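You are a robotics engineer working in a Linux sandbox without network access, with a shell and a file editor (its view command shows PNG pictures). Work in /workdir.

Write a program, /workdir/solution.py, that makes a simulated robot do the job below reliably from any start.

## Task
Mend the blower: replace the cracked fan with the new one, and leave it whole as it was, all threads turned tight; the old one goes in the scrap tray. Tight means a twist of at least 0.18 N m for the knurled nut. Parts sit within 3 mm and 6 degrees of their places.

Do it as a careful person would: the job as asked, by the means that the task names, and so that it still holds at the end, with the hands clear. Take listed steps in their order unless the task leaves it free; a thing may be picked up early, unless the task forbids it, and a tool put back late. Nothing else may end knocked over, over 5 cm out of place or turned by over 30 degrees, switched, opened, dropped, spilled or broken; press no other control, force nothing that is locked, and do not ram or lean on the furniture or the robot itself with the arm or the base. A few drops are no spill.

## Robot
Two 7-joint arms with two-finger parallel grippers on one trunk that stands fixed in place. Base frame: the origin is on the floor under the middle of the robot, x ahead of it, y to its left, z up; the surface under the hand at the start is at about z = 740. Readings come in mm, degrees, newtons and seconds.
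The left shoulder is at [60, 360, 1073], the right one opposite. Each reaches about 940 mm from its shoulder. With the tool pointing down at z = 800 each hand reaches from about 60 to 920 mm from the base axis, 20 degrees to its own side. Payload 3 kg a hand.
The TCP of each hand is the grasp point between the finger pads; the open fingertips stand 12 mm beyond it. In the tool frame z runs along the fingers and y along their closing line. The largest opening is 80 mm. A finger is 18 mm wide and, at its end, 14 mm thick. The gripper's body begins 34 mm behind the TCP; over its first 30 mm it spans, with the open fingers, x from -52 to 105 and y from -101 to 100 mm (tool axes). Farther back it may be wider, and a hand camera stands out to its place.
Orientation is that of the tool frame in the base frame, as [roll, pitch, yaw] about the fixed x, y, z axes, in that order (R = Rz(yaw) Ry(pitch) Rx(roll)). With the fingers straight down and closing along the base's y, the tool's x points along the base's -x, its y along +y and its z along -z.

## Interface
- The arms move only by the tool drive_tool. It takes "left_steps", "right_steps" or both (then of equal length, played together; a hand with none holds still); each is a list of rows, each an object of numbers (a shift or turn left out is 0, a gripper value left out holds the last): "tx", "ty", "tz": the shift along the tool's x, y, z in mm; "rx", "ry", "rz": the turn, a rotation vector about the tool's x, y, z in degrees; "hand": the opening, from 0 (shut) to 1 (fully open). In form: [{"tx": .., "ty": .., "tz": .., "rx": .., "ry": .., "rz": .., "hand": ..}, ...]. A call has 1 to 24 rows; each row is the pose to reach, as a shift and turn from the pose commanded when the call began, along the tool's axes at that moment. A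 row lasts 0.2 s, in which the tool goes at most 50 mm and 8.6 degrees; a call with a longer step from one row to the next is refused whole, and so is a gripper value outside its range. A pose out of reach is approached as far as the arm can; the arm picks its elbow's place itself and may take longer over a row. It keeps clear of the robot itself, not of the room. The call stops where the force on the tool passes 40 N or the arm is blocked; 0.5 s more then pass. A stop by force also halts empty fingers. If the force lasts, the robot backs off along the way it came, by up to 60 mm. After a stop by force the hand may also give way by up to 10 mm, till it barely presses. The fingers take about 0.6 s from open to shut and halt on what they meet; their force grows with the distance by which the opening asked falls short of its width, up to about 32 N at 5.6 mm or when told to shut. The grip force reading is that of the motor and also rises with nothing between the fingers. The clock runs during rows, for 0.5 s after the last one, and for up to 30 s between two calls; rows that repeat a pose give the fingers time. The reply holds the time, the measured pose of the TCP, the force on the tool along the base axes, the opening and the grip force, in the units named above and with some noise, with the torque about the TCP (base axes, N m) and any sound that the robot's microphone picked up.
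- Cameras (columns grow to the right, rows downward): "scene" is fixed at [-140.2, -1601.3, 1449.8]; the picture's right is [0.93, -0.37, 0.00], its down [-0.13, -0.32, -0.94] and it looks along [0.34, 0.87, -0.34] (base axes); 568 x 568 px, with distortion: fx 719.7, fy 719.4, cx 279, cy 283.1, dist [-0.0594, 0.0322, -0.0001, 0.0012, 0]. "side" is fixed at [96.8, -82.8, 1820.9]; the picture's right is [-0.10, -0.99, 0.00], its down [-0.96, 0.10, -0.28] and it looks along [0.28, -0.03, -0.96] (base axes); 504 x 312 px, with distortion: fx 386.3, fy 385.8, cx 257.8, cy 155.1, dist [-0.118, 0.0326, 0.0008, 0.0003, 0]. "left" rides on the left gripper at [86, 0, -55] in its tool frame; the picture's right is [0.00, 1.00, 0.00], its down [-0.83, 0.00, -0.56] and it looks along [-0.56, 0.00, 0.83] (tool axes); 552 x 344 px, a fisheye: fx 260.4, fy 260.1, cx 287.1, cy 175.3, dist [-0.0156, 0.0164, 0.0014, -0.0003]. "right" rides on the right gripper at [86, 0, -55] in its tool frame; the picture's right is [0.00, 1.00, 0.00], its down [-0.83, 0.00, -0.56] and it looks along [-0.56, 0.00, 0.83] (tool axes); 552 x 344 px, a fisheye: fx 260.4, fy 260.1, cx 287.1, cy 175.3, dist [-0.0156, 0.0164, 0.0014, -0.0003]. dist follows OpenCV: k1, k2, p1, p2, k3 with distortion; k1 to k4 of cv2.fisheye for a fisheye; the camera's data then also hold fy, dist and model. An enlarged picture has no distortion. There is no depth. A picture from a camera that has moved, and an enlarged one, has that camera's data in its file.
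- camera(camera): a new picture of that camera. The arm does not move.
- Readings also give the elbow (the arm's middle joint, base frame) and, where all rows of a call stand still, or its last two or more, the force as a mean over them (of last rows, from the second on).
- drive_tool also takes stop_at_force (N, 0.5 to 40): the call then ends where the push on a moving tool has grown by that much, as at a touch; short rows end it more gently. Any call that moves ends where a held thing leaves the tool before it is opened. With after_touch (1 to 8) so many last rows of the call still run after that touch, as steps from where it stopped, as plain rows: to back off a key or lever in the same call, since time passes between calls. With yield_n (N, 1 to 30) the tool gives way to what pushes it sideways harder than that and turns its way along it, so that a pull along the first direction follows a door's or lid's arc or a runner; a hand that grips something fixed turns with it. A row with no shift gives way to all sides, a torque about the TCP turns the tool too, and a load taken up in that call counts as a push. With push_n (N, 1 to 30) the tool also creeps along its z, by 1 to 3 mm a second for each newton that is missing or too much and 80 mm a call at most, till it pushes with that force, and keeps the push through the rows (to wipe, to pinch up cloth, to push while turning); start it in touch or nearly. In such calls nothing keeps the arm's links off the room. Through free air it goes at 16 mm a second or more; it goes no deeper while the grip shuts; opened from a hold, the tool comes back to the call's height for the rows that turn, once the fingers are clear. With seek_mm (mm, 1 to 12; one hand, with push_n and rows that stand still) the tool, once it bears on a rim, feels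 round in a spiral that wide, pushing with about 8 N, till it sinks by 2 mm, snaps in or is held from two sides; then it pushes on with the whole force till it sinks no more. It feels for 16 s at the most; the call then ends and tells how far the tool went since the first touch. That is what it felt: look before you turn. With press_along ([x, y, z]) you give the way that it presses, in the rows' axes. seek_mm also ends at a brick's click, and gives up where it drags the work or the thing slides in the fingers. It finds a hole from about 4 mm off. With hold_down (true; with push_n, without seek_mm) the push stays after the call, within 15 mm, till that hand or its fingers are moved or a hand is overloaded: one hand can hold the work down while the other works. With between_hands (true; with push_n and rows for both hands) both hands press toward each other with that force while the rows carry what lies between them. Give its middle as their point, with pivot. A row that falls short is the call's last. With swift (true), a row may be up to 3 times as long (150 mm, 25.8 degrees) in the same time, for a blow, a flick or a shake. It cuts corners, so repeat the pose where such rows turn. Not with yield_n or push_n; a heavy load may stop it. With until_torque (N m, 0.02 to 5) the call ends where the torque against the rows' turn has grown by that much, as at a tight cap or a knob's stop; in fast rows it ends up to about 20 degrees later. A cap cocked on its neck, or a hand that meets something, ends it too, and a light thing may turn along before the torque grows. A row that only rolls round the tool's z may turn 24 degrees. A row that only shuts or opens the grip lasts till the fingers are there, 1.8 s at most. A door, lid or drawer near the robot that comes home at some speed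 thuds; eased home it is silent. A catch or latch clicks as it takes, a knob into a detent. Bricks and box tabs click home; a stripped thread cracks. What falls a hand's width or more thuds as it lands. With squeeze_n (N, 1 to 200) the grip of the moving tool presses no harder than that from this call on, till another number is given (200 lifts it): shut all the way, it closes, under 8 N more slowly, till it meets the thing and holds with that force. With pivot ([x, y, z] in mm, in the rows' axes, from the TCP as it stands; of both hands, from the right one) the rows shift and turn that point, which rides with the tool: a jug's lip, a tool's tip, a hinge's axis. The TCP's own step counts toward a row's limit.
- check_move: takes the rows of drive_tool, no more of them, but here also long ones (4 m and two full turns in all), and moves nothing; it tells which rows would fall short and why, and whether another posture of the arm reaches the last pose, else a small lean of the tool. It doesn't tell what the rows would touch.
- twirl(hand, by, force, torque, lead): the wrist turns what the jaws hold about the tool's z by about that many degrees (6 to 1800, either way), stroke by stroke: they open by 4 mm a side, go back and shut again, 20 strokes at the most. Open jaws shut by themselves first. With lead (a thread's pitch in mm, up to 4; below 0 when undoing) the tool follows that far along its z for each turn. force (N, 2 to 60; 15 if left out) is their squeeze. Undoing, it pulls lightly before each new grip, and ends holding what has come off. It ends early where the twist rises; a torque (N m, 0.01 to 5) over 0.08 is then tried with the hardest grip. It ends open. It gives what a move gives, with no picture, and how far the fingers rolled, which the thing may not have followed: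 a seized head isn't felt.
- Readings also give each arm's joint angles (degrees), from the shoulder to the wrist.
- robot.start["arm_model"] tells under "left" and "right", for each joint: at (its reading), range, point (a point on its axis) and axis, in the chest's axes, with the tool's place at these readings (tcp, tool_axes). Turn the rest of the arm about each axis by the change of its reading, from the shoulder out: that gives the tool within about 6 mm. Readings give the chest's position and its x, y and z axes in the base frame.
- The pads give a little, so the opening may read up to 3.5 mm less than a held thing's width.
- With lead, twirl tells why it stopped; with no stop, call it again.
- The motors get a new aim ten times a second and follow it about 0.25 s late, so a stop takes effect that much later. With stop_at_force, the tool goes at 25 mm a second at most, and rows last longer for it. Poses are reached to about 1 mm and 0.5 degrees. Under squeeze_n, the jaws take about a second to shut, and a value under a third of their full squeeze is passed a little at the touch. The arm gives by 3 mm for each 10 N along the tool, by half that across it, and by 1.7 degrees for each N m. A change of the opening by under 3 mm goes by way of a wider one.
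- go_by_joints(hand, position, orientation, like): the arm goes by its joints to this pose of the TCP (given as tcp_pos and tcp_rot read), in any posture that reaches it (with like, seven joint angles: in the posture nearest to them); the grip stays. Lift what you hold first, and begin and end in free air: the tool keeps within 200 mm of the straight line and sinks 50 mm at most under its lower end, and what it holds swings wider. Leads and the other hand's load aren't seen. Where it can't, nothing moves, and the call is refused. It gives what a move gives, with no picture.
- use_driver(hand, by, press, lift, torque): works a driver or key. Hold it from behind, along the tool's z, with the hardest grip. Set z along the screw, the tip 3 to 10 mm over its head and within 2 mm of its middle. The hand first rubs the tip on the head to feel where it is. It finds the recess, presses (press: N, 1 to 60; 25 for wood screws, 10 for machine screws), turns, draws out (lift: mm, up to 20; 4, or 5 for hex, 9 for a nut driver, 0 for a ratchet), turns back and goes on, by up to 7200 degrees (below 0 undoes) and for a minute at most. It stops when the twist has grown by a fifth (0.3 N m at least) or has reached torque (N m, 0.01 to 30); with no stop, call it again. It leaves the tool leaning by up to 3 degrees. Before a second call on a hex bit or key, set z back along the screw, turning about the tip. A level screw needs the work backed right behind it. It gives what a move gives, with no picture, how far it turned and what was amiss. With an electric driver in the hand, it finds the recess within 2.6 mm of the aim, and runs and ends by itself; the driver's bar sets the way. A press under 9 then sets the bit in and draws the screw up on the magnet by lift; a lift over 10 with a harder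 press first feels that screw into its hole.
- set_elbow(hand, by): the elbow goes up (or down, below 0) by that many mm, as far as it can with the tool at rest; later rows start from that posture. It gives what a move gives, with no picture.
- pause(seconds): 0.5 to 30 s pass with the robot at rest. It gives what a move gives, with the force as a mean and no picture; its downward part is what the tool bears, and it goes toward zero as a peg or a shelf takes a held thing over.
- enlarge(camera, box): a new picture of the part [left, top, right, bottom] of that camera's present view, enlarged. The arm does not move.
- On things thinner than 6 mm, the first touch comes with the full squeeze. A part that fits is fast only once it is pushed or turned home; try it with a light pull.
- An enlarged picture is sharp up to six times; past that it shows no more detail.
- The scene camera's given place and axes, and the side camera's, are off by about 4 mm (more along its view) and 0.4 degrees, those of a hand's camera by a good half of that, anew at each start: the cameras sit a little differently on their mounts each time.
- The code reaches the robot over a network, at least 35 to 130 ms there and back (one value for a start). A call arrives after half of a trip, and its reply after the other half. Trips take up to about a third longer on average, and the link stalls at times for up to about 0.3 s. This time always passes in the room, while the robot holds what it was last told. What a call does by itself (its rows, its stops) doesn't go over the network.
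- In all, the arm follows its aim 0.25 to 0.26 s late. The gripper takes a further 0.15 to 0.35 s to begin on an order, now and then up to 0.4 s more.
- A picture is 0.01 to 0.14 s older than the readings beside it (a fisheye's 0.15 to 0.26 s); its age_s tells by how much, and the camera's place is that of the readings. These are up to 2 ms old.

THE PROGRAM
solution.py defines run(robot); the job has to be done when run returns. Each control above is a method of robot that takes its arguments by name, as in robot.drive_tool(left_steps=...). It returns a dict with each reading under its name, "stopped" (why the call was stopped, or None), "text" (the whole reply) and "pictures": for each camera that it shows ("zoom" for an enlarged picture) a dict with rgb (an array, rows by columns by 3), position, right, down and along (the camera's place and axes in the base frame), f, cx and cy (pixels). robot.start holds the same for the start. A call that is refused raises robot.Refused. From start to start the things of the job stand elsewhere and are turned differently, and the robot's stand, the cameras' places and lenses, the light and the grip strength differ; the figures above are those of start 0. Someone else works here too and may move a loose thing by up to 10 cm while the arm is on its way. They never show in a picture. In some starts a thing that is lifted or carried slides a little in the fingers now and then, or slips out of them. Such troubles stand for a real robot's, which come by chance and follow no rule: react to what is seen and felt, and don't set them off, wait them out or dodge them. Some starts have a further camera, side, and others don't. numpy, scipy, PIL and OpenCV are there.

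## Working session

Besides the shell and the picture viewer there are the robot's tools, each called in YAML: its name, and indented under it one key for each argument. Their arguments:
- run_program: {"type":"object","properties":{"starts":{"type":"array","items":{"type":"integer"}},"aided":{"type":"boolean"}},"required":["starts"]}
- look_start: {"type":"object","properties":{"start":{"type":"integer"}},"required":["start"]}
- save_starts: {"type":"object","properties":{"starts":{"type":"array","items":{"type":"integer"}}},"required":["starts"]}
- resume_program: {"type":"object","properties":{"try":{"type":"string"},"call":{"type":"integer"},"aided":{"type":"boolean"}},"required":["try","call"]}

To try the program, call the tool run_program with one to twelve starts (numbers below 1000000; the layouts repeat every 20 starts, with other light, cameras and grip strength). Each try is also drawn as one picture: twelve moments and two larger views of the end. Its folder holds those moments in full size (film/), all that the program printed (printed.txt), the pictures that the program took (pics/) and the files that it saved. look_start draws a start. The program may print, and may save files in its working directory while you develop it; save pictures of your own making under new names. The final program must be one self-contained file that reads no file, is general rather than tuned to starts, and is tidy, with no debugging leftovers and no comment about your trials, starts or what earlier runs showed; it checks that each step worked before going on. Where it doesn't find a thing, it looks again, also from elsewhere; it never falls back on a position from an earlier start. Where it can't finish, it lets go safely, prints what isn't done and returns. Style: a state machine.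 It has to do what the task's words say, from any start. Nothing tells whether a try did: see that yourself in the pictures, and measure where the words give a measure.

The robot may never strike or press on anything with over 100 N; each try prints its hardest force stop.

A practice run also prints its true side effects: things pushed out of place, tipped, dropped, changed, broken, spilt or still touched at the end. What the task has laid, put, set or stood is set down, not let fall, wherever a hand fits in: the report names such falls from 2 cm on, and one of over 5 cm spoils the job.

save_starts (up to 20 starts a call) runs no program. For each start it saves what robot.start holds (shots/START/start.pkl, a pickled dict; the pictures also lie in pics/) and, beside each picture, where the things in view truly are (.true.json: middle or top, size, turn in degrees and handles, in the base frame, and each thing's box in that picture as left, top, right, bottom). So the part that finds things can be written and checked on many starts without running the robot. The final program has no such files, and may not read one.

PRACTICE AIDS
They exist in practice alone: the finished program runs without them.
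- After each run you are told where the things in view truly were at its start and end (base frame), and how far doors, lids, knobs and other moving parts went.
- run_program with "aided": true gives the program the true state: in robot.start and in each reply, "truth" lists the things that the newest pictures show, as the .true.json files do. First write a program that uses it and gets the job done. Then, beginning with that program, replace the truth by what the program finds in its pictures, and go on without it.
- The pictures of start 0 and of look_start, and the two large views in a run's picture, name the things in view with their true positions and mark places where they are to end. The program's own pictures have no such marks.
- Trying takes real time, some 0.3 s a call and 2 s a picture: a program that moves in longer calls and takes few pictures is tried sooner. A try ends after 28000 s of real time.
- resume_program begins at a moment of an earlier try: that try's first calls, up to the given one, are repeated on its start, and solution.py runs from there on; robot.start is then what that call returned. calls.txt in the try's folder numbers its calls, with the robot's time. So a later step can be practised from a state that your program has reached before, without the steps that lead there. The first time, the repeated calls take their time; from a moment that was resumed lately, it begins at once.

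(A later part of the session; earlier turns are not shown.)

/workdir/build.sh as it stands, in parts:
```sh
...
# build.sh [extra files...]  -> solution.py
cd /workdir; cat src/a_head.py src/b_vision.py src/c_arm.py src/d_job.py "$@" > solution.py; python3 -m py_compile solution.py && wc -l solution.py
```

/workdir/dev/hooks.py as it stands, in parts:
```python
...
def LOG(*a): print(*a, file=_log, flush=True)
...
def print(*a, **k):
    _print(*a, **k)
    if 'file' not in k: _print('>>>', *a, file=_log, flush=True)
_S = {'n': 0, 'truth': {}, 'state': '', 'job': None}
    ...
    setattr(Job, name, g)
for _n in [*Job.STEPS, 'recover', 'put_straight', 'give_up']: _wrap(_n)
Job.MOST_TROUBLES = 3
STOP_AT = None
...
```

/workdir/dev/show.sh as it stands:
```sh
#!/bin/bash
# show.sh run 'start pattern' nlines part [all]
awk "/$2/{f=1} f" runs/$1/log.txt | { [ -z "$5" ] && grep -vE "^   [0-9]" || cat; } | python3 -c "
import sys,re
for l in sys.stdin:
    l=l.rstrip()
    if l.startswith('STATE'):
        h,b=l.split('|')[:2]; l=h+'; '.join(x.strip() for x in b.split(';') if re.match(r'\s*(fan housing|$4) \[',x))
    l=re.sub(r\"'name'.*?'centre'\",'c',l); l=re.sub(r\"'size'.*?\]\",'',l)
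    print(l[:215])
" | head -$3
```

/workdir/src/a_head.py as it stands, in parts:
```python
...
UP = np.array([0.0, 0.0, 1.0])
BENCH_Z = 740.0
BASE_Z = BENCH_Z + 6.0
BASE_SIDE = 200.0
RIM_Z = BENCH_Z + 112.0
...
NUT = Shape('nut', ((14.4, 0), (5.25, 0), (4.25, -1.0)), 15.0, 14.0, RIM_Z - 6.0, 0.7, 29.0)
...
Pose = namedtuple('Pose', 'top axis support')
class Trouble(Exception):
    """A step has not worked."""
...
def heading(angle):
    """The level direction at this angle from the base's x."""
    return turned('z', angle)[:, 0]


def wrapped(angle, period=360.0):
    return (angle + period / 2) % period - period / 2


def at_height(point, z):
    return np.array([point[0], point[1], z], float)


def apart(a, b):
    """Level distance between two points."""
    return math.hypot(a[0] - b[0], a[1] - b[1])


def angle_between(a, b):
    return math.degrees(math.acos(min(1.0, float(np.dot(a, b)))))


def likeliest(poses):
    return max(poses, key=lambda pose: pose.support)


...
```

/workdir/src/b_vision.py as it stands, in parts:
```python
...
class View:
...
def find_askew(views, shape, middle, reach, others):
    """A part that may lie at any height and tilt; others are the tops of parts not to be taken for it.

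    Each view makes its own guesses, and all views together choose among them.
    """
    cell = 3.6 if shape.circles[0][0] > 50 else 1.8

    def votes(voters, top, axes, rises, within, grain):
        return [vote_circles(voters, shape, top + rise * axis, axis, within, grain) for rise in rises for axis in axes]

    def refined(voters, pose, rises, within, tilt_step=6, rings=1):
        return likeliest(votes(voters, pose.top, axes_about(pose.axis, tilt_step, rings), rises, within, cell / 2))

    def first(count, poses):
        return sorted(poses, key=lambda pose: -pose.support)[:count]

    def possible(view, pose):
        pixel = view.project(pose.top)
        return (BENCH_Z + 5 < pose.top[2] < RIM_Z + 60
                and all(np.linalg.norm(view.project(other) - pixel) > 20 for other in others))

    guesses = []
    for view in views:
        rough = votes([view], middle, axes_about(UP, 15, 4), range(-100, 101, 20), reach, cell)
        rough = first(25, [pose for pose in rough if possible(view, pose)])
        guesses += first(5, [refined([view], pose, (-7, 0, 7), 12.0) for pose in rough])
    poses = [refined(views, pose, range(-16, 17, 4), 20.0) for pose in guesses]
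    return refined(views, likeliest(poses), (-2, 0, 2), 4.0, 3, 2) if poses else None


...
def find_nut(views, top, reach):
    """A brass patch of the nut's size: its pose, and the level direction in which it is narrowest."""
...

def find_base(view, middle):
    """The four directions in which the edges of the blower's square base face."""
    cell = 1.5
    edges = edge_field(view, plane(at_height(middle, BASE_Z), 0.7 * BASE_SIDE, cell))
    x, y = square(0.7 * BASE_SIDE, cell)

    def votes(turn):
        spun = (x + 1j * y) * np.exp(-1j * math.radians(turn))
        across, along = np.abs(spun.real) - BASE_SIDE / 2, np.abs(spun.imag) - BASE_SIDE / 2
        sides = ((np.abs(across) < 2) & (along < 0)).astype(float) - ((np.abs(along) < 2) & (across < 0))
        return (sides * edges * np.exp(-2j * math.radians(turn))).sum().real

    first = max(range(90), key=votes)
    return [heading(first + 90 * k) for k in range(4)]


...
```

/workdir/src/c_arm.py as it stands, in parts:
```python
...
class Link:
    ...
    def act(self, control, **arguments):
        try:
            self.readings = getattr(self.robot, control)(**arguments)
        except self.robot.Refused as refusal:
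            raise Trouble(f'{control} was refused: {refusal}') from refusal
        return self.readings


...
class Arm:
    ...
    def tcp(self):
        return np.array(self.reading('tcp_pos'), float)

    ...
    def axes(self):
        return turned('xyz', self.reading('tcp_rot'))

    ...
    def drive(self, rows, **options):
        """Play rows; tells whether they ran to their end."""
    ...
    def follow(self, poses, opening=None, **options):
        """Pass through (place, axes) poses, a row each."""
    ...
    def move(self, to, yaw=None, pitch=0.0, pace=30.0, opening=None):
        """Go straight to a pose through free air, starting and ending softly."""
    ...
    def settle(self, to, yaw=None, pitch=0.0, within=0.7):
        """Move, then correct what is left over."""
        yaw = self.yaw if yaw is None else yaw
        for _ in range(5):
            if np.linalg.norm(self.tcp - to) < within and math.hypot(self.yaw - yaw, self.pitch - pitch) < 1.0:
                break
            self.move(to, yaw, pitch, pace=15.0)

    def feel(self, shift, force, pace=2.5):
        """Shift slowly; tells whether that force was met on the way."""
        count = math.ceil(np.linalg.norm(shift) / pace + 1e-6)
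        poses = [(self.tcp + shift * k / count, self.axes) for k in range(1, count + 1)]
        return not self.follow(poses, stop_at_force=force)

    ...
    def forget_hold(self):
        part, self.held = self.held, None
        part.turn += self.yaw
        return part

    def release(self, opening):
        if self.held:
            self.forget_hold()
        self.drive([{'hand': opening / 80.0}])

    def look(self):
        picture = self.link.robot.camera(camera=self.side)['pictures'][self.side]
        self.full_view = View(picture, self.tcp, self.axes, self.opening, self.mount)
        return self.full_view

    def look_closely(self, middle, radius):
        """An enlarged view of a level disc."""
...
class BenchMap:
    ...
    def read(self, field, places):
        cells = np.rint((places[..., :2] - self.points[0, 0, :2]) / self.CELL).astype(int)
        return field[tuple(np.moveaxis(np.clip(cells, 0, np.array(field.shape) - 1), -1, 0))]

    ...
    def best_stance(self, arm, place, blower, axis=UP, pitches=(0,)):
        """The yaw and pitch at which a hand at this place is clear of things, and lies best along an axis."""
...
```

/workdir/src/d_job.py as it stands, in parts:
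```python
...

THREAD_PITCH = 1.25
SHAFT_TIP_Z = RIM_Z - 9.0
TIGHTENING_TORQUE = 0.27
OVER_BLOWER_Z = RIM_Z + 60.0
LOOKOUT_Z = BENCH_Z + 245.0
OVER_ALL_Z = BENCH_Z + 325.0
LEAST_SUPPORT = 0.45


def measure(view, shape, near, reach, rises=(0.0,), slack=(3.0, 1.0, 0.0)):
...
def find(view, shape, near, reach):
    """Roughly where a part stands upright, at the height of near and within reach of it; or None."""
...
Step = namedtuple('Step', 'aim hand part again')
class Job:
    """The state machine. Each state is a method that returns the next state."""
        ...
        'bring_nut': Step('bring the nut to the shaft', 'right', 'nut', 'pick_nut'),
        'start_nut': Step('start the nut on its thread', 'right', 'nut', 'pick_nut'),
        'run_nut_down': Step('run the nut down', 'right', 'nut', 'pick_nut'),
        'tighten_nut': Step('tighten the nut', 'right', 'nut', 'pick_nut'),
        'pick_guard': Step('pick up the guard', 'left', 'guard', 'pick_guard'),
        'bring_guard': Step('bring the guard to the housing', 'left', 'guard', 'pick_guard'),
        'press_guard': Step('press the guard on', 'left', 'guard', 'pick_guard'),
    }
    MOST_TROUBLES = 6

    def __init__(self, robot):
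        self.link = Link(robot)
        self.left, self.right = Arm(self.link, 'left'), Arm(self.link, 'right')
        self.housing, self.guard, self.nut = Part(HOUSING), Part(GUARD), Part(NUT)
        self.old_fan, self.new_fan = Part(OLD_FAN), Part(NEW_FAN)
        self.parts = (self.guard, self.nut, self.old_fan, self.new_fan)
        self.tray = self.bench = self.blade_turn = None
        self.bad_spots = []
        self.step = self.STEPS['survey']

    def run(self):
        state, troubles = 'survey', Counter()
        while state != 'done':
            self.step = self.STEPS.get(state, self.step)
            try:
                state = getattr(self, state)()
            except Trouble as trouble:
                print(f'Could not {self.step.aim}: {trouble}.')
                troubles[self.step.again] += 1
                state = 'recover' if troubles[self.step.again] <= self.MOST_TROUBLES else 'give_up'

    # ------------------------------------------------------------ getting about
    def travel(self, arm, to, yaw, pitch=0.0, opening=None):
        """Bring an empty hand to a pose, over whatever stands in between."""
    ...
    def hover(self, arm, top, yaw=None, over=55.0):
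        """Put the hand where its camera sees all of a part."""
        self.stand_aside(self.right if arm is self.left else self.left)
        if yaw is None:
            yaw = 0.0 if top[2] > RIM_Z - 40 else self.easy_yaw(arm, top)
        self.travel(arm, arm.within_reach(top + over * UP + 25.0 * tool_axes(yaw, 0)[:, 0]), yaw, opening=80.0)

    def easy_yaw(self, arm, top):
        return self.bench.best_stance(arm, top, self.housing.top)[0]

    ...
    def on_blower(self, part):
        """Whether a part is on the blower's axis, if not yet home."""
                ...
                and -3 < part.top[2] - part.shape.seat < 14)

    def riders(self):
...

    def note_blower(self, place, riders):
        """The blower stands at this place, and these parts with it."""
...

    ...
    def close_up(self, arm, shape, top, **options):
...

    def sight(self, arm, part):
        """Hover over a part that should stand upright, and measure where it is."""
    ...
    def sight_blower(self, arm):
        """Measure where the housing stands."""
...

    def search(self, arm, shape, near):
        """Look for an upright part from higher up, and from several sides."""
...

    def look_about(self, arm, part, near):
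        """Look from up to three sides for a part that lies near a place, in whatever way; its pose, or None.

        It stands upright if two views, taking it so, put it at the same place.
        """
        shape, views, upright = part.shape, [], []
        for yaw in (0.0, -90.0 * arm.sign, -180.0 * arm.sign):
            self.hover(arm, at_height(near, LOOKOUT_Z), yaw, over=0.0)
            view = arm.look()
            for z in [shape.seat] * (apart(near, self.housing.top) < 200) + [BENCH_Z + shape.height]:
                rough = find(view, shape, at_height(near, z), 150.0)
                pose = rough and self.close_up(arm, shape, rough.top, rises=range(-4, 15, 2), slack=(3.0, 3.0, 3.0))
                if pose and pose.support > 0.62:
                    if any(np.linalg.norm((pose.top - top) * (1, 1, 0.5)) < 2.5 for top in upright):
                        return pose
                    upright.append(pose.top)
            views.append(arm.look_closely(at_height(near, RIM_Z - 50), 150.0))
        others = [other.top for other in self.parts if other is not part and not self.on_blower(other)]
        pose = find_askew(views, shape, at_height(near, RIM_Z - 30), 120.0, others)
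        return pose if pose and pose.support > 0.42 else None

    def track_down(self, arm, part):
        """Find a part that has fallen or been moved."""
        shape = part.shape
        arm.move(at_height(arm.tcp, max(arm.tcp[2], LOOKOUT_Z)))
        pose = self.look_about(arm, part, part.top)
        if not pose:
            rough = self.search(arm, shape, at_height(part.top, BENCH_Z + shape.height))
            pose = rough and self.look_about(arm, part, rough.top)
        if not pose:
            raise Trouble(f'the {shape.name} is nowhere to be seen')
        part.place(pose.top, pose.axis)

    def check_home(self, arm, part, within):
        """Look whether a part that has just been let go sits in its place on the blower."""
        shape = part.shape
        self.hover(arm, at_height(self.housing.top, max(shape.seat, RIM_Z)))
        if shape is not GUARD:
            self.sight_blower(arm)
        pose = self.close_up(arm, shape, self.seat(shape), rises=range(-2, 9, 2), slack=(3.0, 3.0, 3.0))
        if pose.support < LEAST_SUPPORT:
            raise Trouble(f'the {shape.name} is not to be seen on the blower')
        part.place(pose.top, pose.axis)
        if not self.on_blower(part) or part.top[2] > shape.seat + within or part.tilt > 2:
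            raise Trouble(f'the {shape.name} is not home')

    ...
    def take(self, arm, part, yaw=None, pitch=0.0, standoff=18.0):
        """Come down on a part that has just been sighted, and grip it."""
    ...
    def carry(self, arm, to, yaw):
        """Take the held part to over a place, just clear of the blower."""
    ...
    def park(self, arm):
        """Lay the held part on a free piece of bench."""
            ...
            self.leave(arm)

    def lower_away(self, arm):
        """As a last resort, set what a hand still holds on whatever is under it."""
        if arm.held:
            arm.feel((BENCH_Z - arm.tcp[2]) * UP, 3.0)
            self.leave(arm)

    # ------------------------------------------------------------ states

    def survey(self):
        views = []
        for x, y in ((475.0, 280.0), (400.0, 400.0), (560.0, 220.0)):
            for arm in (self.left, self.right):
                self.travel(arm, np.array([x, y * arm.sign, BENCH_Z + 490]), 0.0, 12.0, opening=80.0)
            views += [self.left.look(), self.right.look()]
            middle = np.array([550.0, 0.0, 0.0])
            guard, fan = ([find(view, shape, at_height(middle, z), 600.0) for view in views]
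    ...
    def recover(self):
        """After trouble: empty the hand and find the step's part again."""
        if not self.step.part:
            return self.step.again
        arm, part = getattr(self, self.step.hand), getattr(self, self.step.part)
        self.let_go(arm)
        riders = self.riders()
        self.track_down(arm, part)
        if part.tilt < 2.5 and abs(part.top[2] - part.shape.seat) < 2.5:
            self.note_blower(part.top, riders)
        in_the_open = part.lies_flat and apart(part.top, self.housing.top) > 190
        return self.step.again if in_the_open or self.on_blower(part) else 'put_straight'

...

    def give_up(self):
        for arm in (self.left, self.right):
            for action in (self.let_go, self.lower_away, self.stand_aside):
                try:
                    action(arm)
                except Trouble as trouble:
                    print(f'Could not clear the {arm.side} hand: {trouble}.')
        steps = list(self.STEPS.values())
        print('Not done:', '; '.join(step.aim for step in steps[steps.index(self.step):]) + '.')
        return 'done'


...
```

```bash
cd /workdir; python3 - <<'E'
p='src/d_job.py'; s=open(p).read()
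def rep(a,b):
    global s
    assert s.count(a)==1,(s.count(a),a); s=s.replace(a,b)
rep("LEAST_SUPPORT = 0.45\n","LEAST_SUPPORT = 0.45\nUNDER_RING_Z = BENCH_Z + 50.0\n")
rep("""        self.tray = self.bench = self.blade_turn = None
        self.bad_spots = []
""","""        self.tray = self.bench = self.blade_turn = self.blower_home = None
        self.bad_spots, self.tipped_over = [], []
""")
rep("""        state, troubles = 'survey', Counter()
        while state != 'done':
            self.step = self.STEPS.get(state, self.step)
            try:
                state = getattr(self, state)()
            except Trouble as trouble:
                print(f'Could not {self.step.aim}: {trouble}.')
                troubles[self.step.again] += 1
                state = 'recover' if troubles[self.step.again] <= self.MOST_TROUBLES else 'give_up'
""","""        state, recoveries = 'survey', Counter()
        while state != 'done':
            self.step = self.STEPS.get(state, self.step)
            try:
                state = getattr(self, state)()
            except Trouble as trouble:
                print(f'Could not {self.step.aim}: {trouble}.')
                state = 'recover'
            if state == 'recover':
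                recoveries[self.step.again] += 1
                if recoveries[self.step.again] > self.MOST_RECOVERIES:
                    state = 'give_up'
""")
rep("MOST_TROUBLES = 6","MOST_RECOVERIES = 8")
old=s[s.index("    def look_about("):s.index("    def check_home(")]
rep(old,'''    def look_about(self, arm, part, near):
        """Look from up to three sides for a part that lies near a place, in whatever way; its likeliest pose.

        It stands upright if two views, taking it so, put it at the same place.
        """
        shape, views, close_views, upright = part.shape, [], [], []
        for yaw in (0.0, -90.0 * arm.sign, -180.0 * arm.sign):
            self.hover(arm, at_height(near, LOOKOUT_Z), yaw, over=0.0)
            views.append(arm.look())
            for z in [shape.seat] * (apart(near, self.housing.top) < 200) + [BENCH_Z + shape.height]:
                rough = find(views[-1], shape, at_height(near, z), 150.0)
                pose = rough and self.close_up(arm, shape, rough.top, rises=range(-4, 15, 2), slack=(3.0, 3.0, 3.0))
                if pose and pose.support > 0.62:
                    if any(np.linalg.norm((pose.top - top) * (1, 1, 0.5)) < 2.5 for top in upright):
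                        return pose
                    upright.append(pose.top)
            close_views.append(arm.look_closely(at_height(near, RIM_Z - 50), 150.0))
        others = [other.top for other in self.parts if other is not part and not self.on_blower(other)]
        if shape is not NUT:
            return find_askew(close_views, shape, at_height(near, RIM_Z - 30), 120.0, others)
        patch = find_loose_nut(views, near, 150.0)
        if patch.top[2] < UNDER_RING_Z:
            return patch
        return find_askew(close_views, shape, patch.top, 20.0, others)

    def track_down(self, arm, part):
        """Find a part that has fallen or been moved. A nut that shows nowhere may be hidden in the blower."""
        shape = part.shape
        arm.move(at_height(arm.tcp, max(arm.tcp[2], LOOKOUT_Z)))
        pose = self.look_about(arm, part, part.top)
        if pose.support < 0.42:
            rough = self.search(arm, shape, at_height(part.top, BENCH_Z + shape.height))
            if rough:
                pose = likeliest([pose, self.look_about(arm, part, rough.top)])
        if pose.support >= 0.42:
            part.place(pose.top, pose.axis)
        elif shape is NUT:
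            glimpsed = pose.support > 0.05 and apart(pose.top, self.housing.top) < BASE_SIDE
            part.place(at_height(pose.top if glimpsed else self.housing.top, BASE_Z + shape.height), heading(0))
        else:
            raise Trouble(f'the {shape.name} is nowhere to be seen')

''')
rep('''    # ------------------------------------------------------------ states
''','''    def move_blower(self, arm, outward, way):
        """Grip the ring's wall on this side, and take it along the (shift, turn) steps that way(grip) gives."""
        raise NotImplementedError

    # ------------------------------------------------------------ states
''')
old=s[s.index("    def move_blower("):s.index("    # ------------------------------------------------------------ states")]
rep(old,'''    def grip_wall(self, arm, side):
        """Grip the wall of the housing on the side that faces this way."""
        place = self.housing.top + WALL_RADIUS * side - 10 * UP
        yaw = wrapped(math.degrees(math.atan2(side[1], side[0])) + 90, 180.0)
        self.travel(arm, place + 30 * UP, yaw, opening=30.0)
        if arm.feel(place - arm.tcp, 6.0, pace=4.0):
            raise Trouble('the fingers met something over the housing')
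        arm.settle(place, yaw)
        arm.drive([{'hand': 0.0}])

    def leave_wall(self, arm):
        """Let go of the housing, and see where it stands."""
        arm.release(30.0)
        arm.move(arm.tcp + 30 * UP, pace=15.0)
        self.sight_blower(arm)

    def tip_blower(self, arm, edge):
        """Tip the blower slowly over the edge of its base that faces this way, and stand it up again."""
        self.grip_wall(arm, -edge)
        pivot = at_height(self.housing.top + BASE_SIDE / 2 * edge, BENCH_Z)
        turns = Rotation.from_rotvec(np.outer(range(0, 41, 2), np.cross(UP, edge)), degrees=True).as_matrix()
        poses = [(pivot + turn @ (arm.tcp - pivot), turn @ arm.axes) for turn in turns]
        arm.follow(poses[1:], stop_at_force=25.0)
        reached = round(angle_between(-arm.axes[:, 2], UP) / 2)
        arm.follow(poses[reached::-1] + poses[:1])
        self.leave_wall(arm)

    def shift_blower(self, arm, place):
        """Draw the blower over the bench to a place."""
        start, shift = self.housing.top, (place - self.housing.top) * (1, 1, 0)
        self.grip_wall(arm, shift / np.linalg.norm(shift))
        before = arm.tcp
        arm.feel(shift, 25.0, pace=4.0)
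        self.note_blower(start + arm.tcp - before, self.riders())
        self.leave_wall(arm)

''')
rep("THREAD_PITCH = 1.25\n","THREAD_PITCH = 1.25\nWALL_RADIUS = 89.7\n")
old=s[s.index("        in_the_open = part.lies_flat"):s.index("    def give_up(")]
rep(old,'''        distance = apart(part.top, self.housing.top)
        if part is self.nut and part.top[2] < UNDER_RING_Z:
            if distance < self.room_for_nut() - 8:
                return 'free_nut'
            if not part.lies_flat:
                return 'topple_nut'
        in_the_open = part.lies_flat and distance > 190 and self.blower_home is None
        return self.step.again if in_the_open or self.on_blower(part) else 'put_straight'

    def room_for_nut(self):
        """How far from the blower's axis a nut on the bench must lie for the hand to get at it."""
        return 160.0 if self.nut.lies_flat else 180.0

    def free_nut(self):
        """Tip a nut off the blower's base, or draw the blower away from a nut that lies beside it."""
        arm = self.right
        self.sight_blower(arm)
        self.hover(arm, at_height(self.housing.top, LOOKOUT_Z), over=0.0)
        edges = find_base(arm.look(), self.housing.top)
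        way = (self.nut.top - self.housing.top) * (1, 1, 0)
        if max(edge @ way for edge in edges) < BASE_SIDE / 2 + 8:
            edge = max(edges, key=lambda edge: edge @ (way - (0, 30, 0))
                       - 200 * sum(edge @ tried > 0.8 for tried in self.tipped_over))
            self.tipped_over.append(edge)
            self.tip_blower(arm, edge)
            self.nut.place(self.nut.top + (BASE_SIDE / 2 + 20 - edge @ way) * edge)
        else:
            if self.blower_home is None:
                self.blower_home = self.housing.top
            self.shift_blower(arm, self.nut.top - way * self.room_for_nut() / np.linalg.norm(way))
        return 'recover'

    def topple_nut(self):
        """Push over a nut that stands on its edge, away from the blower."""
        arm, nut = self.right, self.nut
        away = nut.axis * np.sign(nut.axis @ (nut.top - self.housing.top))
        start = at_height(nut.top - 28 * away, BENCH_Z + 36)
        yaw = self.easy_yaw(arm, start)
        self.travel(arm, start + 30 * UP, yaw, opening=0.0)
        if arm.feel(start - arm.tcp, 6.0, pace=4.0) or arm.feel(32 * away, 6.0):
            raise Trouble('the fingers met something beside the nut')
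        return 'recover'

    def put_straight(self):
        """Take a part that lies awkwardly, as nearly along its axis as there is room for, and lay it flat."""
        arm, part = getattr(self, self.step.hand), getattr(self, self.step.part)
        yaw, pitch = self.bench.best_stance(arm, part.top, self.housing.top, part.axis, range(-15, 46, 5))
        self.travel(arm, at_height(part.top, LOOKOUT_Z), yaw, pitch)
        self.take(arm, part, yaw, pitch, standoff=50.0)
        self.park(arm)
        self.sight(arm, part)
        self.tipped_over.clear()
        return self.step.again if self.blower_home is None else 'return_blower'

    def return_blower(self):
        self.sight_blower(self.right)
        if apart(self.housing.top, self.blower_home) > 10:
            self.shift_blower(self.right, self.blower_home)
        if apart(self.housing.top, self.blower_home) > 15:
            raise Trouble('the blower is not back in its place')
        self.blower_home = None
        return self.step.again

''')
open(p,'w').write(s)

p='src/b_vision.py'; s=open(p).read()
rep("    return refined(views, likeliest(poses), (-2, 0, 2), 4.0, 3, 2) if poses else None","    return refined(views, likeliest(poses), (-2, 0, 2), 4.0, 3, 2) if poses else Pose(middle, UP, 0.0)")
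rep('''def find_base(''','''def find_loose_nut(views, near, reach):
    """The place, at any height, where the views agree best on a brass patch, taken for a nut on its edge."""
    patches = [find_nut(views, at_height(near, z), reach) for z in np.arange(BENCH_Z + 20, RIM_Z + 15, 10)]
    pose, axis = max(patches, key=lambda patch: patch[0].support)
    return pose._replace(axis=axis)


def find_base(''')
open(p,'w').write(s)
E
sed -i "s/Job.MOST_TROUBLES = 3/Job.MOST_RECOVERIES = 6/; s/'recover', 'put_straight', 'give_up'/'recover', 'put_straight', 'free_nut', 'topple_nut', 'return_blower', 'give_up'/" dev/hooks.py
cat >> dev/hooks.py <<'E'
_fl = find_loose_nut
def find_loose_nut(views, *a):
    p = _fl(views, *a); t = _S['truth'].get('knurled nut') or {}
    LOG('  LOOSE', [v.n for v in views], p.top, 'dir %.0f' % math.degrees(math.atan2(p.axis[1], p.axis[0])), 'sup %.2f' % p.support, t.get('centre'), t.get('yaw'), t.get('tilt'), t.get('size'))
    return p
E
cat > dev/nutloop.py <<'E'

# ===== practice: drop the nut again and again while it is carried off the blower =====
import random as _rnd
_park_nut = Job.park_nut
def _pn(s):
    arm = s.right; k = _S['drop'] = _S.get('drop', 0) + 1
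    if k > _DROPS: return _park_nut(s)
    r = _rnd.Random(int(s.link.robot.start['right_contact_force'][0] * 1000 + s.housing.top[0] * 100 + s.link.readings['clock'] * 10))
    s.carry(arm, s.housing.top, 0.0)
    way, d, pace = heading(r.uniform(-150, -30)), r.uniform(*_RANGE), r.choice((12, 18, 25))
    n = int((d + 90) / pace) + 1; start = arm.tcp
    rows = [dict(zip(('tx', 'ty', 'tz'), map(float, arm.axes.T @ way * pace * (i + 1)))) for i in range(n)]
    rows[max(0, int(d / pace) - 1)]['hand'] = 36 / 80
    LOG('INJECT', k, 'd %.0f pace %d' % (d, pace), way)
    s.link.act('drive_tool', right_steps=rows)
    s.link.act('drive_tool', right_steps=[{'hand': 0.0}])
    part = arm.forget_hold(); part.place(start + way * (d + 10)); _S['fresh'] = True
    raise Trouble('practice drop')
Job.park_nut = _pn
_pof = Job.pull_old_fan
def _po(s):
    if _S['drop'] > _DROPS or _S['drop'] == _DROPS and _FINISH: return _pof(s)
    LOG('RECOVERED', _S['drop'], s.link.readings['clock'])
    if _S['drop'] == _DROPS: raise SystemExit
    s.step = s.STEPS['park_nut'] = Step('lay the nut aside (%d)' % _S['drop'], 'right', 'nut', 'undo_nut')
    s.sight(s.right, s.nut); s.take(s.right, s.nut)
    _COUNT.clear()
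    return 'park_nut'
Job.pull_old_fan = _po
_COUNT = Counter(); Counter = lambda: _COUNT
_DROPS, _RANGE, _FINISH = 4, (15, 120), False
E
./build.sh dev/hooks.py dev/nutloop.py
```

```text
1420 solution.py
```

run_program:
  starts: [161,162,163,164,165,166,167,168]
  aided: true

```text
start 161: the program ran to its end; ended at 1023 s after 657 calls; force stops 1, the hardest at 40 N; side effects: none; picture: runs/027_start161/film.png
truly, at the start (base frame, mm): fan housing middle [445.0, 58.0, 796.0], turned -61.0 degrees; fan middle [509.0, 408.0, 758.0], turned 29.0 degrees; knurled nut middle [445.0, 58.0, 839.0], turned -61.0 degrees; fan guard middle [445.0, 58.0, 858.0], turned -61.0 degrees; cracked fan middle [442.0, 54.0, 814.0], turned -61.0 degrees; scrap top [466.0, -334.0, 744.0], turned -119.0 degrees; leaflet middle [797.0, -60.0, 873.0], turned -96.0 degrees; scrap tray middle [466.0, -334.0, 755.0], turned -119.0 degrees
truly, at the end (base frame, mm): fan housing middle [460.0, 64.0, 796.0], turned -58.0 degrees; fan middle [509.0, 408.0, 758.0], turned 29.0 degrees; knurled nut middle [399.0, 29.0, 818.0], turned 110.0 degrees; fan guard middle [726.0, 337.0, 754.0], turned -61.0 degrees; cracked fan middle [457.0, 60.0, 814.0], turned -60.0 degrees; scrap top [466.0, -334.0, 744.0], turned -119.0 degrees; scrap tray middle [466.0, -334.0, 755.0], turned -119.0 degrees
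Could not lay the nut aside: practice drop.
Could not lay the nut aside (1): practice drop.
Could not lay the nut aside (1): the right hand fell short of its aim.
Could not lay the nut aside (2): practice drop.
Could not lay the nut aside (3): practice drop.
Could not lay the nut aside (3): the fingers met something over the nut.
Could not lay the nut aside (3): the fingers met something over the nut.
Could not lay the nut aside (3): the fingers met something over the nut.
Could not lay the nut aside (3): the fingers met something over the nut.
Could not lay the nut aside (3): the fingers met something over the nut.
Could not lay the nut aside (3): the fingers met something over the nut.
Not done: lay the nut aside (3); take the cracked fan out; lay the cracked fan in the scrap tray; pick up the new fan; bring the new fan to the shaft; slide the new fan home; pick up the nut; bring the nut to the shaft; start the nut on its thread; run the nut down; tighten the nut; pick up the guard; bring the guard to the housing; press the guard on.

start 162: the program ran to its end; ended at 365 s after 286 calls; force stops 0; side effects: none; picture: runs/027_start162/film.png
truly, at the start (base frame, mm): fan housing middle [433.0, 16.0, 796.0], turned -44.0 degrees; fan middle [531.0, 382.0, 758.0], turned 10.0 degrees; knurled nut middle [433.0, 16.0, 839.0], turned -44.0 degrees; fan guard middle [433.0, 16.0, 858.0], turned -44.0 degrees; cracked fan middle [432.0, 11.0, 814.0], turned -44.0 degrees; scrap top [456.0, -294.0, 744.0], turned -90.0 degrees; leaflet middle [733.0, 23.0, 873.0], turned -83.0 degrees; scrap tray middle [456.0, -294.0, 755.0], turned -90.0 degrees
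truly, at the end (base frame, mm): fan housing middle [432.0, 16.0, 803.0], turned -45.0 degrees; fan middle [531.0, 382.0, 758.0], turned 10.0 degrees; knurled nut middle [490.0, -89.0, 747.0], turned 87.0 degrees; fan guard middle [350.0, 519.0, 754.0], turned -44.0 degrees; cracked fan middle [431.0, 12.0, 821.0], turned -35.0 degrees; scrap top [456.0, -294.0, 744.0], turned -90.0 degrees; scrap tray middle [456.0, -294.0, 755.0], turned -90.0 degrees
Could not lay the nut aside: practice drop.
Could not lay the nut aside: the housing is not to be seen where it was.
Could not lay the nut aside: the housing is not to be seen where it was.
Could not lay the nut aside: the housing is not to be seen where it was.
Could not lay the nut aside: the housing is not to be seen where it was.
Could not lay the nut aside: the housing is not to be seen where it was.
Not done: lay the nut aside; take the cracked fan out; lay the cracked fan in the scrap tray; pick up the new fan; bring the new fan to the shaft; slide the new fan home; pick up the nut; bring the nut to the shaft; start the nut on its thread; run the nut down; tighten the nut; pick up the guard; bring the guard to the housing; press the guard on.

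start 163: the program ran to its end; ended at 650 s after 354 calls; force stops 0; side effects: none; picture: runs/027_start163/film.png
truly, at the start (base frame, mm): fan housing middle [635.0, -44.0, 796.0], turned -66.0 degrees; fan middle [691.0, 288.0, 758.0], turned 170.0 degrees; knurled nut middle [635.0, -44.0, 839.0], turned -66.0 degrees; fan guard middle [635.0, -44.0, 858.0], turned -66.0 degrees; cracked fan middle [632.0, -48.0, 814.0], turned -66.0 degrees; scrap top [503.0, -382.0, 744.0], turned -93.0 degrees; scrap tray middle [503.0, -382.0, 755.0], turned -93.0 degrees
truly, at the end (base frame, mm): fan housing middle [641.0, -30.0, 796.0], turned -66.0 degrees; fan middle [691.0, 288.0, 758.0], turned 170.0 degrees; knurled nut middle [580.0, -68.0, 816.0], turned 15.0 degrees; fan guard middle [499.0, 164.0, 754.0], turned -66.0 degrees; cracked fan middle [639.0, -35.0, 814.0], turned -52.0 degrees; scrap top [503.0, -382.0, 744.0], turned -93.0 degrees; scrap tray middle [503.0, -382.0, 755.0], turned -93.0 degrees
Could not lay the nut aside: practice drop.
Could not lay the nut aside (1): practice drop.
Could not lay the nut aside (1): the fingers met something over the nut.
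Could not lay the nut aside (1): the fingers met something over the nut.
Could not lay the nut aside (1): the fingers shut to 33 mm, which is not the nut.
Could not lay the nut aside (1): the fingers met something over the nut.
Could not lay the nut aside (1): the fingers shut to 34 mm, which is not the nut.
Could not lay the nut aside (1): the fingers shut to 35 mm, which is not the nut.
Not done: lay the nut aside (1); take the cracked fan out; lay the cracked fan in the scrap tray; pick up the new fan; bring the new fan to the shaft; slide the new fan home; pick up the nut; bring the nut to the shaft; start the nut on its thread; run the nut down; tighten the nut; pick up the guard; bring the guard to the housing; press the guard on.

start 164: the program ran to its end; ended at 474 s after 231 calls; force stops 0; side effects: none; picture: runs/027_start164/film.png
truly, at the start (base frame, mm): fan housing middle [520.0, 113.0, 796.0], turned -67.0 degrees; fan middle [438.0, 379.0, 758.0], turned -21.0 degrees; knurled nut middle [520.0, 113.0, 839.0], turned -67.0 degrees; fan guard middle [520.0, 113.0, 858.0], turned -67.0 degrees; cracked fan middle [516.0, 109.0, 814.0], turned -67.0 degrees; scrap top [443.0, -267.0, 744.0], turned -105.0 degrees; scrap tray middle [443.0, -267.0, 755.0], turned -105.0 degrees; leaflet middle [790.0, -59.0, 873.0], turned -89.0 degrees
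truly, at the end (base frame, mm): fan housing middle [520.0, 116.0, 796.0], turned -67.0 degrees; fan middle [438.0, 379.0, 758.0], turned -21.0 degrees; knurled nut middle [539.0, 46.0, 807.0], turned -146.0 degrees; fan guard middle [675.0, 365.0, 754.0], turned -63.0 degrees; cracked fan middle [516.0, 111.0, 814.0], turned -66.0 degrees; scrap top [443.0, -267.0, 744.0], turned -105.0 degrees; scrap tray middle [443.0, -267.0, 755.0], turned -105.0 degrees
Could not lay the nut aside: practice drop.
Could not lay the nut aside: there is no room for the hand.
Could not lay the nut aside: there is no room for the hand.
Could not lay the nut aside: there is no room for the hand.
Could not lay the nut aside: there is no room for the hand.
Could not lay the nut aside: there is no room for the hand.
Could not lay the nut aside: there is no room for the hand.
Not done: lay the nut aside; take the cracked fan out; lay the cracked fan in the scrap tray; pick up the new fan; bring the new fan to the shaft; slide the new fan home; pick up the nut; bring the nut to the shaft; start the nut on its thread; run the nut down; tighten the nut; pick up the guard; bring the guard to the housing; press the guard on.

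start 165: the program ran to its end; ended at 694 s after 514 calls; force stops 3, the hardest at 48 N; side effects: none; picture: runs/027_start165/film.png
truly, at the start (base frame, mm): fan housing middle [443.0, -81.0, 796.0], turned -141.0 degrees; fan middle [606.0, 186.0, 758.0], turned -96.0 degrees; knurled nut middle [443.0, -81.0, 839.0], turned -141.0 degrees; fan guard middle [443.0, -81.0, 858.0], turned -141.0 degrees; cracked fan middle [439.0, -79.0, 814.0], turned -141.0 degrees; scrap top [478.0, -397.0, 744.0], turned -123.0 degrees; scrap tray middle [478.0, -397.0, 755.0], turned -123.0 degrees; leaflet middle [769.0, -158.0, 873.0], turned -91.0 degrees
truly, at the end (base frame, mm): fan housing middle [412.0, -94.0, 803.0], turned -139.0 degrees; fan middle [606.0, 186.0, 758.0], turned -96.0 degrees; knurled nut middle [488.0, -183.0, 747.0], turned 42.0 degrees; fan guard middle [362.0, 156.0, 754.0], turned -141.0 degrees; cracked fan middle [410.0, -98.0, 821.0], turned -39.0 degrees; scrap top [486.0, -391.0, 744.0], turned -124.0 degrees; scrap tray middle [486.0, -391.0, 755.0], turned -124.0 degrees
Could not lay the nut aside: practice drop.
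Could not lay the nut aside (1): the nut has left the fingers.
Could not lay the nut aside (2): the fingers met something over the nut.
Could not lay the nut aside (2): the right hand was stopped: stopped in row 1 (right hand): the arm was blocked (arm near the robot's body); the commanded pose is now the measured one.
Could not lay the nut aside (2): the fingers met something over the nut.
Could not lay the nut aside (2): the fingers met something over the nut.
Could not lay the nut aside (2): practice drop.
Could not lay the nut aside (2): the housing is not to be seen where it was.
Could not lay the nut aside (2): the housing is not to be seen where it was.
Could not lay the nut aside (2): the housing is not to be seen where it was.
Could not lay the nut aside (2): the housing is not to be seen where it was.
Could not lay the nut aside (2): the housing is not to be seen where it was.
Not done: lay the nut aside (2); take the cracked fan out; lay the cracked fan in the scrap tray; pick up the new fan; bring the new fan to the shaft; slide the new fan home; pick up the nut; bring the nut to the shaft; start the nut on its thread; run the nut down; tighten the nut; pick up the guard; bring the guard to the housing; press the guard on.

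start 166: the program ran to its end; ended at 335 s after 265 calls; force stops 0; side effects: none; picture: runs/027_start166/film.png
truly, at the start (base frame, mm): fan housing middle [441.0, -133.0, 796.0], turned -93.0 degrees; fan middle [453.0, 202.0, 758.0], turned -10.0 degrees; knurled nut middle [441.0, -133.0, 839.0], turned -93.0 degrees; fan guard middle [441.0, -133.0, 858.0], turned -93.0 degrees; cracked fan middle [436.0, -135.0, 814.0], turned -93.0 degrees; scrap top [437.0, -418.0, 744.0], turned -75.0 degrees; scrap tray middle [437.0, -418.0, 755.0], turned -75.0 degrees; leaflet middle [776.0, -195.0, 873.0], turned -100.0 degrees
truly, at the end (base frame, mm): fan housing middle [442.0, -130.0, 803.0], turned -93.0 degrees; fan middle [453.0, 202.0, 758.0], turned -10.0 degrees; knurled nut middle [400.0, -238.0, 747.0], turned 104.0 degrees; fan guard middle [689.0, 220.0, 754.0], turned -95.0 degrees; cracked fan middle [437.0, -131.0, 821.0], turned -93.0 degrees; scrap top [437.0, -418.0, 744.0], turned -75.0 degrees; scrap tray middle [437.0, -418.0, 755.0], turned -75.0 degrees
Could not lay the nut aside: the nut has left the fingers.
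Could not lay the nut aside: the right hand was stopped: stopped in row 1 (right hand): the held thing left the tool; the commanded pose is now the measured one.
Could not lay the nut aside: practice drop.
Could not lay the nut aside: the housing is not to be seen where it was.
Could not lay the nut aside: the housing is not to be seen where it was.
Could not lay the nut aside: the housing is not to be seen where it was.
Not done: lay the nut aside; take the cracked fan out; lay the cracked fan in the scrap tray; pick up the new fan; bring the new fan to the shaft; slide the new fan home; pick up the nut; bring the nut to the shaft; start the nut on its thread; run the nut down; tighten the nut; pick up the guard; bring the guard to the housing; press the guard on.

start 167: the program ran to its end; ended at 451 s after 212 calls; force stops 0; side effects: none; picture: runs/027_start167/film.png
truly, at the start (base frame, mm): fan housing middle [519.0, -190.0, 796.0], turned -73.0 degrees; fan middle [491.0, 80.0, 758.0], turned 165.0 degrees; knurled nut middle [519.0, -190.0, 839.0], turned -73.0 degrees; fan guard middle [519.0, -190.0, 858.0], turned -73.0 degrees; cracked fan middle [515.0, -194.0, 814.0], turned -73.0 degrees; scrap top [534.0, -455.0, 744.0], turned -93.0 degrees; scrap tray middle [534.0, -455.0, 755.0], turned -93.0 degrees; leaflet middle [827.0, -235.0, 873.0], turned -81.0 degrees
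truly, at the end (base frame, mm): fan housing middle [520.0, -189.0, 796.0], turned -72.0 degrees; fan middle [491.0, 80.0, 758.0], turned 165.0 degrees; knurled nut middle [527.0, -258.0, 807.0], turned -150.0 degrees; fan guard middle [631.0, 265.0, 754.0], turned -72.0 degrees; cracked fan middle [516.0, -193.0, 814.0], turned -72.0 degrees; scrap top [534.0, -455.0, 744.0], turned -93.0 degrees; scrap tray middle [534.0, -455.0, 755.0], turned -93.0 degrees
Could not lay the nut aside: practice drop.
Could not lay the nut aside: there is no room for the hand.
Could not lay the nut aside: there is no room for the hand.
Could not lay the nut aside: there is no room for the hand.
Could not lay the nut aside: there is no room for the hand.
Could not lay the nut aside: there is no room for the hand.
Could not lay the nut aside: there is no room for the hand.
Not done: lay the nut aside; take the cracked fan out; lay the cracked fan in the scrap tray; pick up the new fan; bring the new fan to the shaft; slide the new fan home; pick up the nut; bring the nut to the shaft; start the nut on its thread; run the nut down; tighten the nut; pick up the guard; bring the guard to the housing; press the guard on.

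start 168: the program ran to its end; ended at 396 s after 304 calls; force stops 1, the hardest at 40 N; side effects: none; picture: runs/027_start168/film.png
truly, at the start (base frame, mm): fan housing middle [544.0, 31.0, 796.0], turned -93.0 degrees; fan middle [685.0, 448.0, 758.0], turned -124.0 degrees; knurled nut middle [544.0, 31.0, 839.0], turned -93.0 degrees; fan guard middle [544.0, 31.0, 858.0], turned -93.0 degrees; cracked fan middle [539.0, 29.0, 814.0], turned -93.0 degrees; scrap top [621.0, -260.0, 744.0], turned -82.0 degrees; scrap tray middle [621.0, -260.0, 755.0], turned -82.0 degrees; leaflet middle [893.0, 55.0, 873.0], turned -86.0 degrees
truly, at the end (base frame, mm): fan housing middle [559.0, 63.0, 796.0], turned -92.0 degrees; fan middle [685.0, 448.0, 758.0], turned -124.0 degrees; knurled nut middle [499.0, -83.0, 747.0], turned 56.0 degrees; fan guard middle [521.0, 280.0, 754.0], turned -93.0 degrees; cracked fan middle [555.0, 61.0, 814.0], turned -85.0 degrees; scrap top [621.0, -260.0, 744.0], turned -82.0 degrees; scrap tray middle [621.0, -260.0, 755.0], turned -82.0 degrees
Could not lay the nut aside: practice drop.
Could not lay the nut aside: the housing is not to be seen where it was.
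Could not lay the nut aside: the nut has left the fingers.
Not done: lay the nut aside; take the cracked fan out; lay the cracked fan in the scrap tray; pick up the new fan; bring the new fan to the shaft; slide the new fan home; pick up the nut; bring the nut to the shaft; start the nut on its thread; run the nut down; tighten the nut; pick up the guard; bring the guard to the housing; press the guard on.
```

```bash
cd /workdir; dev/show.sh 027_start162 'INJECT' 60 'knurled nut' all | grep -vE "FIND|MEASURE" | cut -c1-190
```

```text
INJECT 1 d 45 pace 25 [ 0.6 -0.8 -0. ]
   172.8 r drive n6  [520.2, -103.9, 877.6] [-179.9, 0.2, 179.5] F [0.1, 0.5, 0.0] T -0.01 w 35.9 0.0
   174.1 r drive n1  [520.4, -104.4, 877.6] [-179.8, 0.3, 179.4] F [1.3, 0.2, -0.1] T -0.04 w 0.0 33.1
>>> Could not lay the nut aside: practice drop.
STATE recover 174.1 fan housing [433.  16. 852.] -43.0 0; knurled nut [454. -52. 760.] 83.0 0
   175.8 r drive n5  [522.6, -106.3, 984.5] [180.0, -0.2, 179.4] F [-0.2, -1.1, -0.1] T -0.01 w 0.0 33.6
   177.2 r drive n4  [520.7, -106.4, 1065.7] [179.9, 0.1, 179.5] F [0.4, -0.2, -0.7] T 0.01 w 0.0 33.2
   178.9 r drive n5  [440.7, -27.8, 1066.0] [179.9, 0.1, 179.9] F [-0.7, 0.9, 0.6] T -0.01 w 0.0 33.3
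   180.3 r drive n4  [440.1, -30.5, 983.9] [180.0, -0.2, -179.7] F [0.1, -0.5, -0.5] T -0.02 w 79.9 0.1
   182.7 r drive n4  [439.7, -29.0, 983.6] [179.7, -0.2, -90.0] F [0.4, -0.6, -0.5] T -0.01 w 79.9 0.1
   184.0 r drive n3  [465.3, -55.4, 984.2] [-180.0, 0.2, -90.2] F [0.1, -0.1, 0.0] T -0.03 w 79.9 0.1
   185.9 r drive n4  [465.0, -54.3, 984.9] [-179.7, -0.3, 0.5] F [0.2, 0.3, 0.5] T -0.03 w 79.9 0.0
   187.1 r drive n3  [489.8, -27.6, 984.8] [179.6, 0.1, -0.4] F [0.3, -0.3, 0.3] T -0.03 w 79.9 0.1
  LOOSE [15, 18, 20] [452.9 -52.7 760. ] dir 66 sup 0.51 [454.0, -52.0, 753.0] 83.0 0 [30.0, 29.0, 14.0]
STATE free_nut 187.1 fan housing [433.  16. 852.] -43.0 0; knurled nut [454. -52. 760.] 83.0 0
   191.9 r drive n8  [489.5, -27.7, 985.7] [-179.8, -0.2, 179.7] F [-0.3, 0.1, 0.3] T -0.06 w 79.9 0.0
   193.7 r drive n6  [407.1, 14.5, 907.2] [-179.9, 0.0, -179.8] F [-0.9, 0.1, 0.4] T 0.01 w 79.9 0.0
   195.6 r drive n4  [405.2, 15.1, 982.7] [180.0, 0.0, -179.8] F [0.0, 0.3, 0.7] T -0.03 w 79.9 0.1
   197.1 r drive n3  [407.4, 15.9, 983.7] [180.0, -0.1, -133.2] F [0.6, -0.8, 0.3] T -0.02 w 79.9 0.2
   198.7 r drive n5  [366.4, 76.2, 911.6] [179.9, 0.1, -132.9] F [0.8, 0.1, 0.4] T -0.02 w 79.9 0.0
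   200.5 r drive n3  [366.9, 77.0, 872.8] [179.8, 0.1, -133.0] F [0.4, -0.8, 0.5] T -0.04 w 29.6 0.1
   202.7 r drive n8 {'stop_at_force': 6.0} [366.7, 76.6, 841.9] [179.8, 0.1, -133.0] F [-0.8, 0.5, 0.3] T 0.0 w 29.6 0.1
   204.0 r drive n1  [366.8, 76.7, 842.0] [-179.9, 0.1, -132.8] F [0.0, -0.3, -0.5] T 0.27 w 4.6 43.2
   210.6 r drive n20 {'stop_at_force': 25.0} [445.9, 2.8, 939.3] [140.6, 0.3, -133.0] F [-1.2, 2.2, 0.2] T 0.03 w 4.6 43.1
   215.7 r drive n22  [367.0, 75.7, 844.1] [179.5, 0.0, -133.2] F [1.6, -0.9, -7.6] T 0.0 w 4.6 42.5
   216.9 r drive n1  [366.8, 76.7, 844.4] [179.6, 0.0, -133.3] F [-0.5, -0.1, -0.5] T 0.01 w 29.8 0.1
   218.2 r drive n3  [366.7, 75.2, 873.5] [-180.0, 0.1, -133.3] F [0.5, 0.1, 0.4] T 0.01 w 29.8 0.1
   219.4 r drive n3  [367.5, 76.3, 912.2] [-180.0, 0.1, -133.3] F [-1.1, 0.0, 0.5] T 0.0 w 29.8 0.1
   220.7 r drive n3  [366.4, 76.6, 912.3] [180.0, 0.1, -180.0] F [-0.8, 0.2, 0.1] T 0.03 w 29.8 0.0
   222.1 r drive n4  [407.4, 17.3, 906.1] [-179.8, -0.4, -179.6] F [-0.6, -0.3, -0.9] T 0.01 w 79.7 0.1
STATE recover 222.1 fan housing [432.  15. 852.] -44.0 0; knurled nut [485. -82. 765.] 82.0 20
   224.1 r drive n4  [407.8, 16.5, 985.7] [179.9, 0.3, -179.6] F [0.3, -0.5, 0.0] T -0.03 w 79.7 0.1
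   225.9 r drive n6  [469.7, -94.3, 985.4] [-179.9, -0.3, -180.0] F [0.6, 0.1, 0.6] T -0.01 w 79.7 0.0
   228.9 r drive n4  [470.0, -92.7, 985.2] [179.6, 0.0, -89.6] F [-0.6, 0.2, 0.0] T 0.01 w 79.7 0.1
   230.1 r drive n3  [494.4, -118.6, 984.3] [-179.9, -0.1, -90.6] F [-0.9, 0.0, 0.3] T 0.02 w 79.7 0.0
   233.0 r drive n4  [494.9, -118.8, 984.3] [-179.8, -0.2, 0.5] F [0.1, -0.5, 0.1] T 0.02 w 79.7 0.1
   234.3 r drive n3  [521.5, -91.7, 985.0] [179.6, 0.0, -0.5] F [1.0, -1.2, -0.4] T -0.01 w 79.7 0.0
  LOOSE [26, 30, 34] [484.9 -83.3 760. ] dir -61 sup 0.98 [485.0, -82.0, 751.0] 82.0 20 [30.0, 29.0, 14.0]
```

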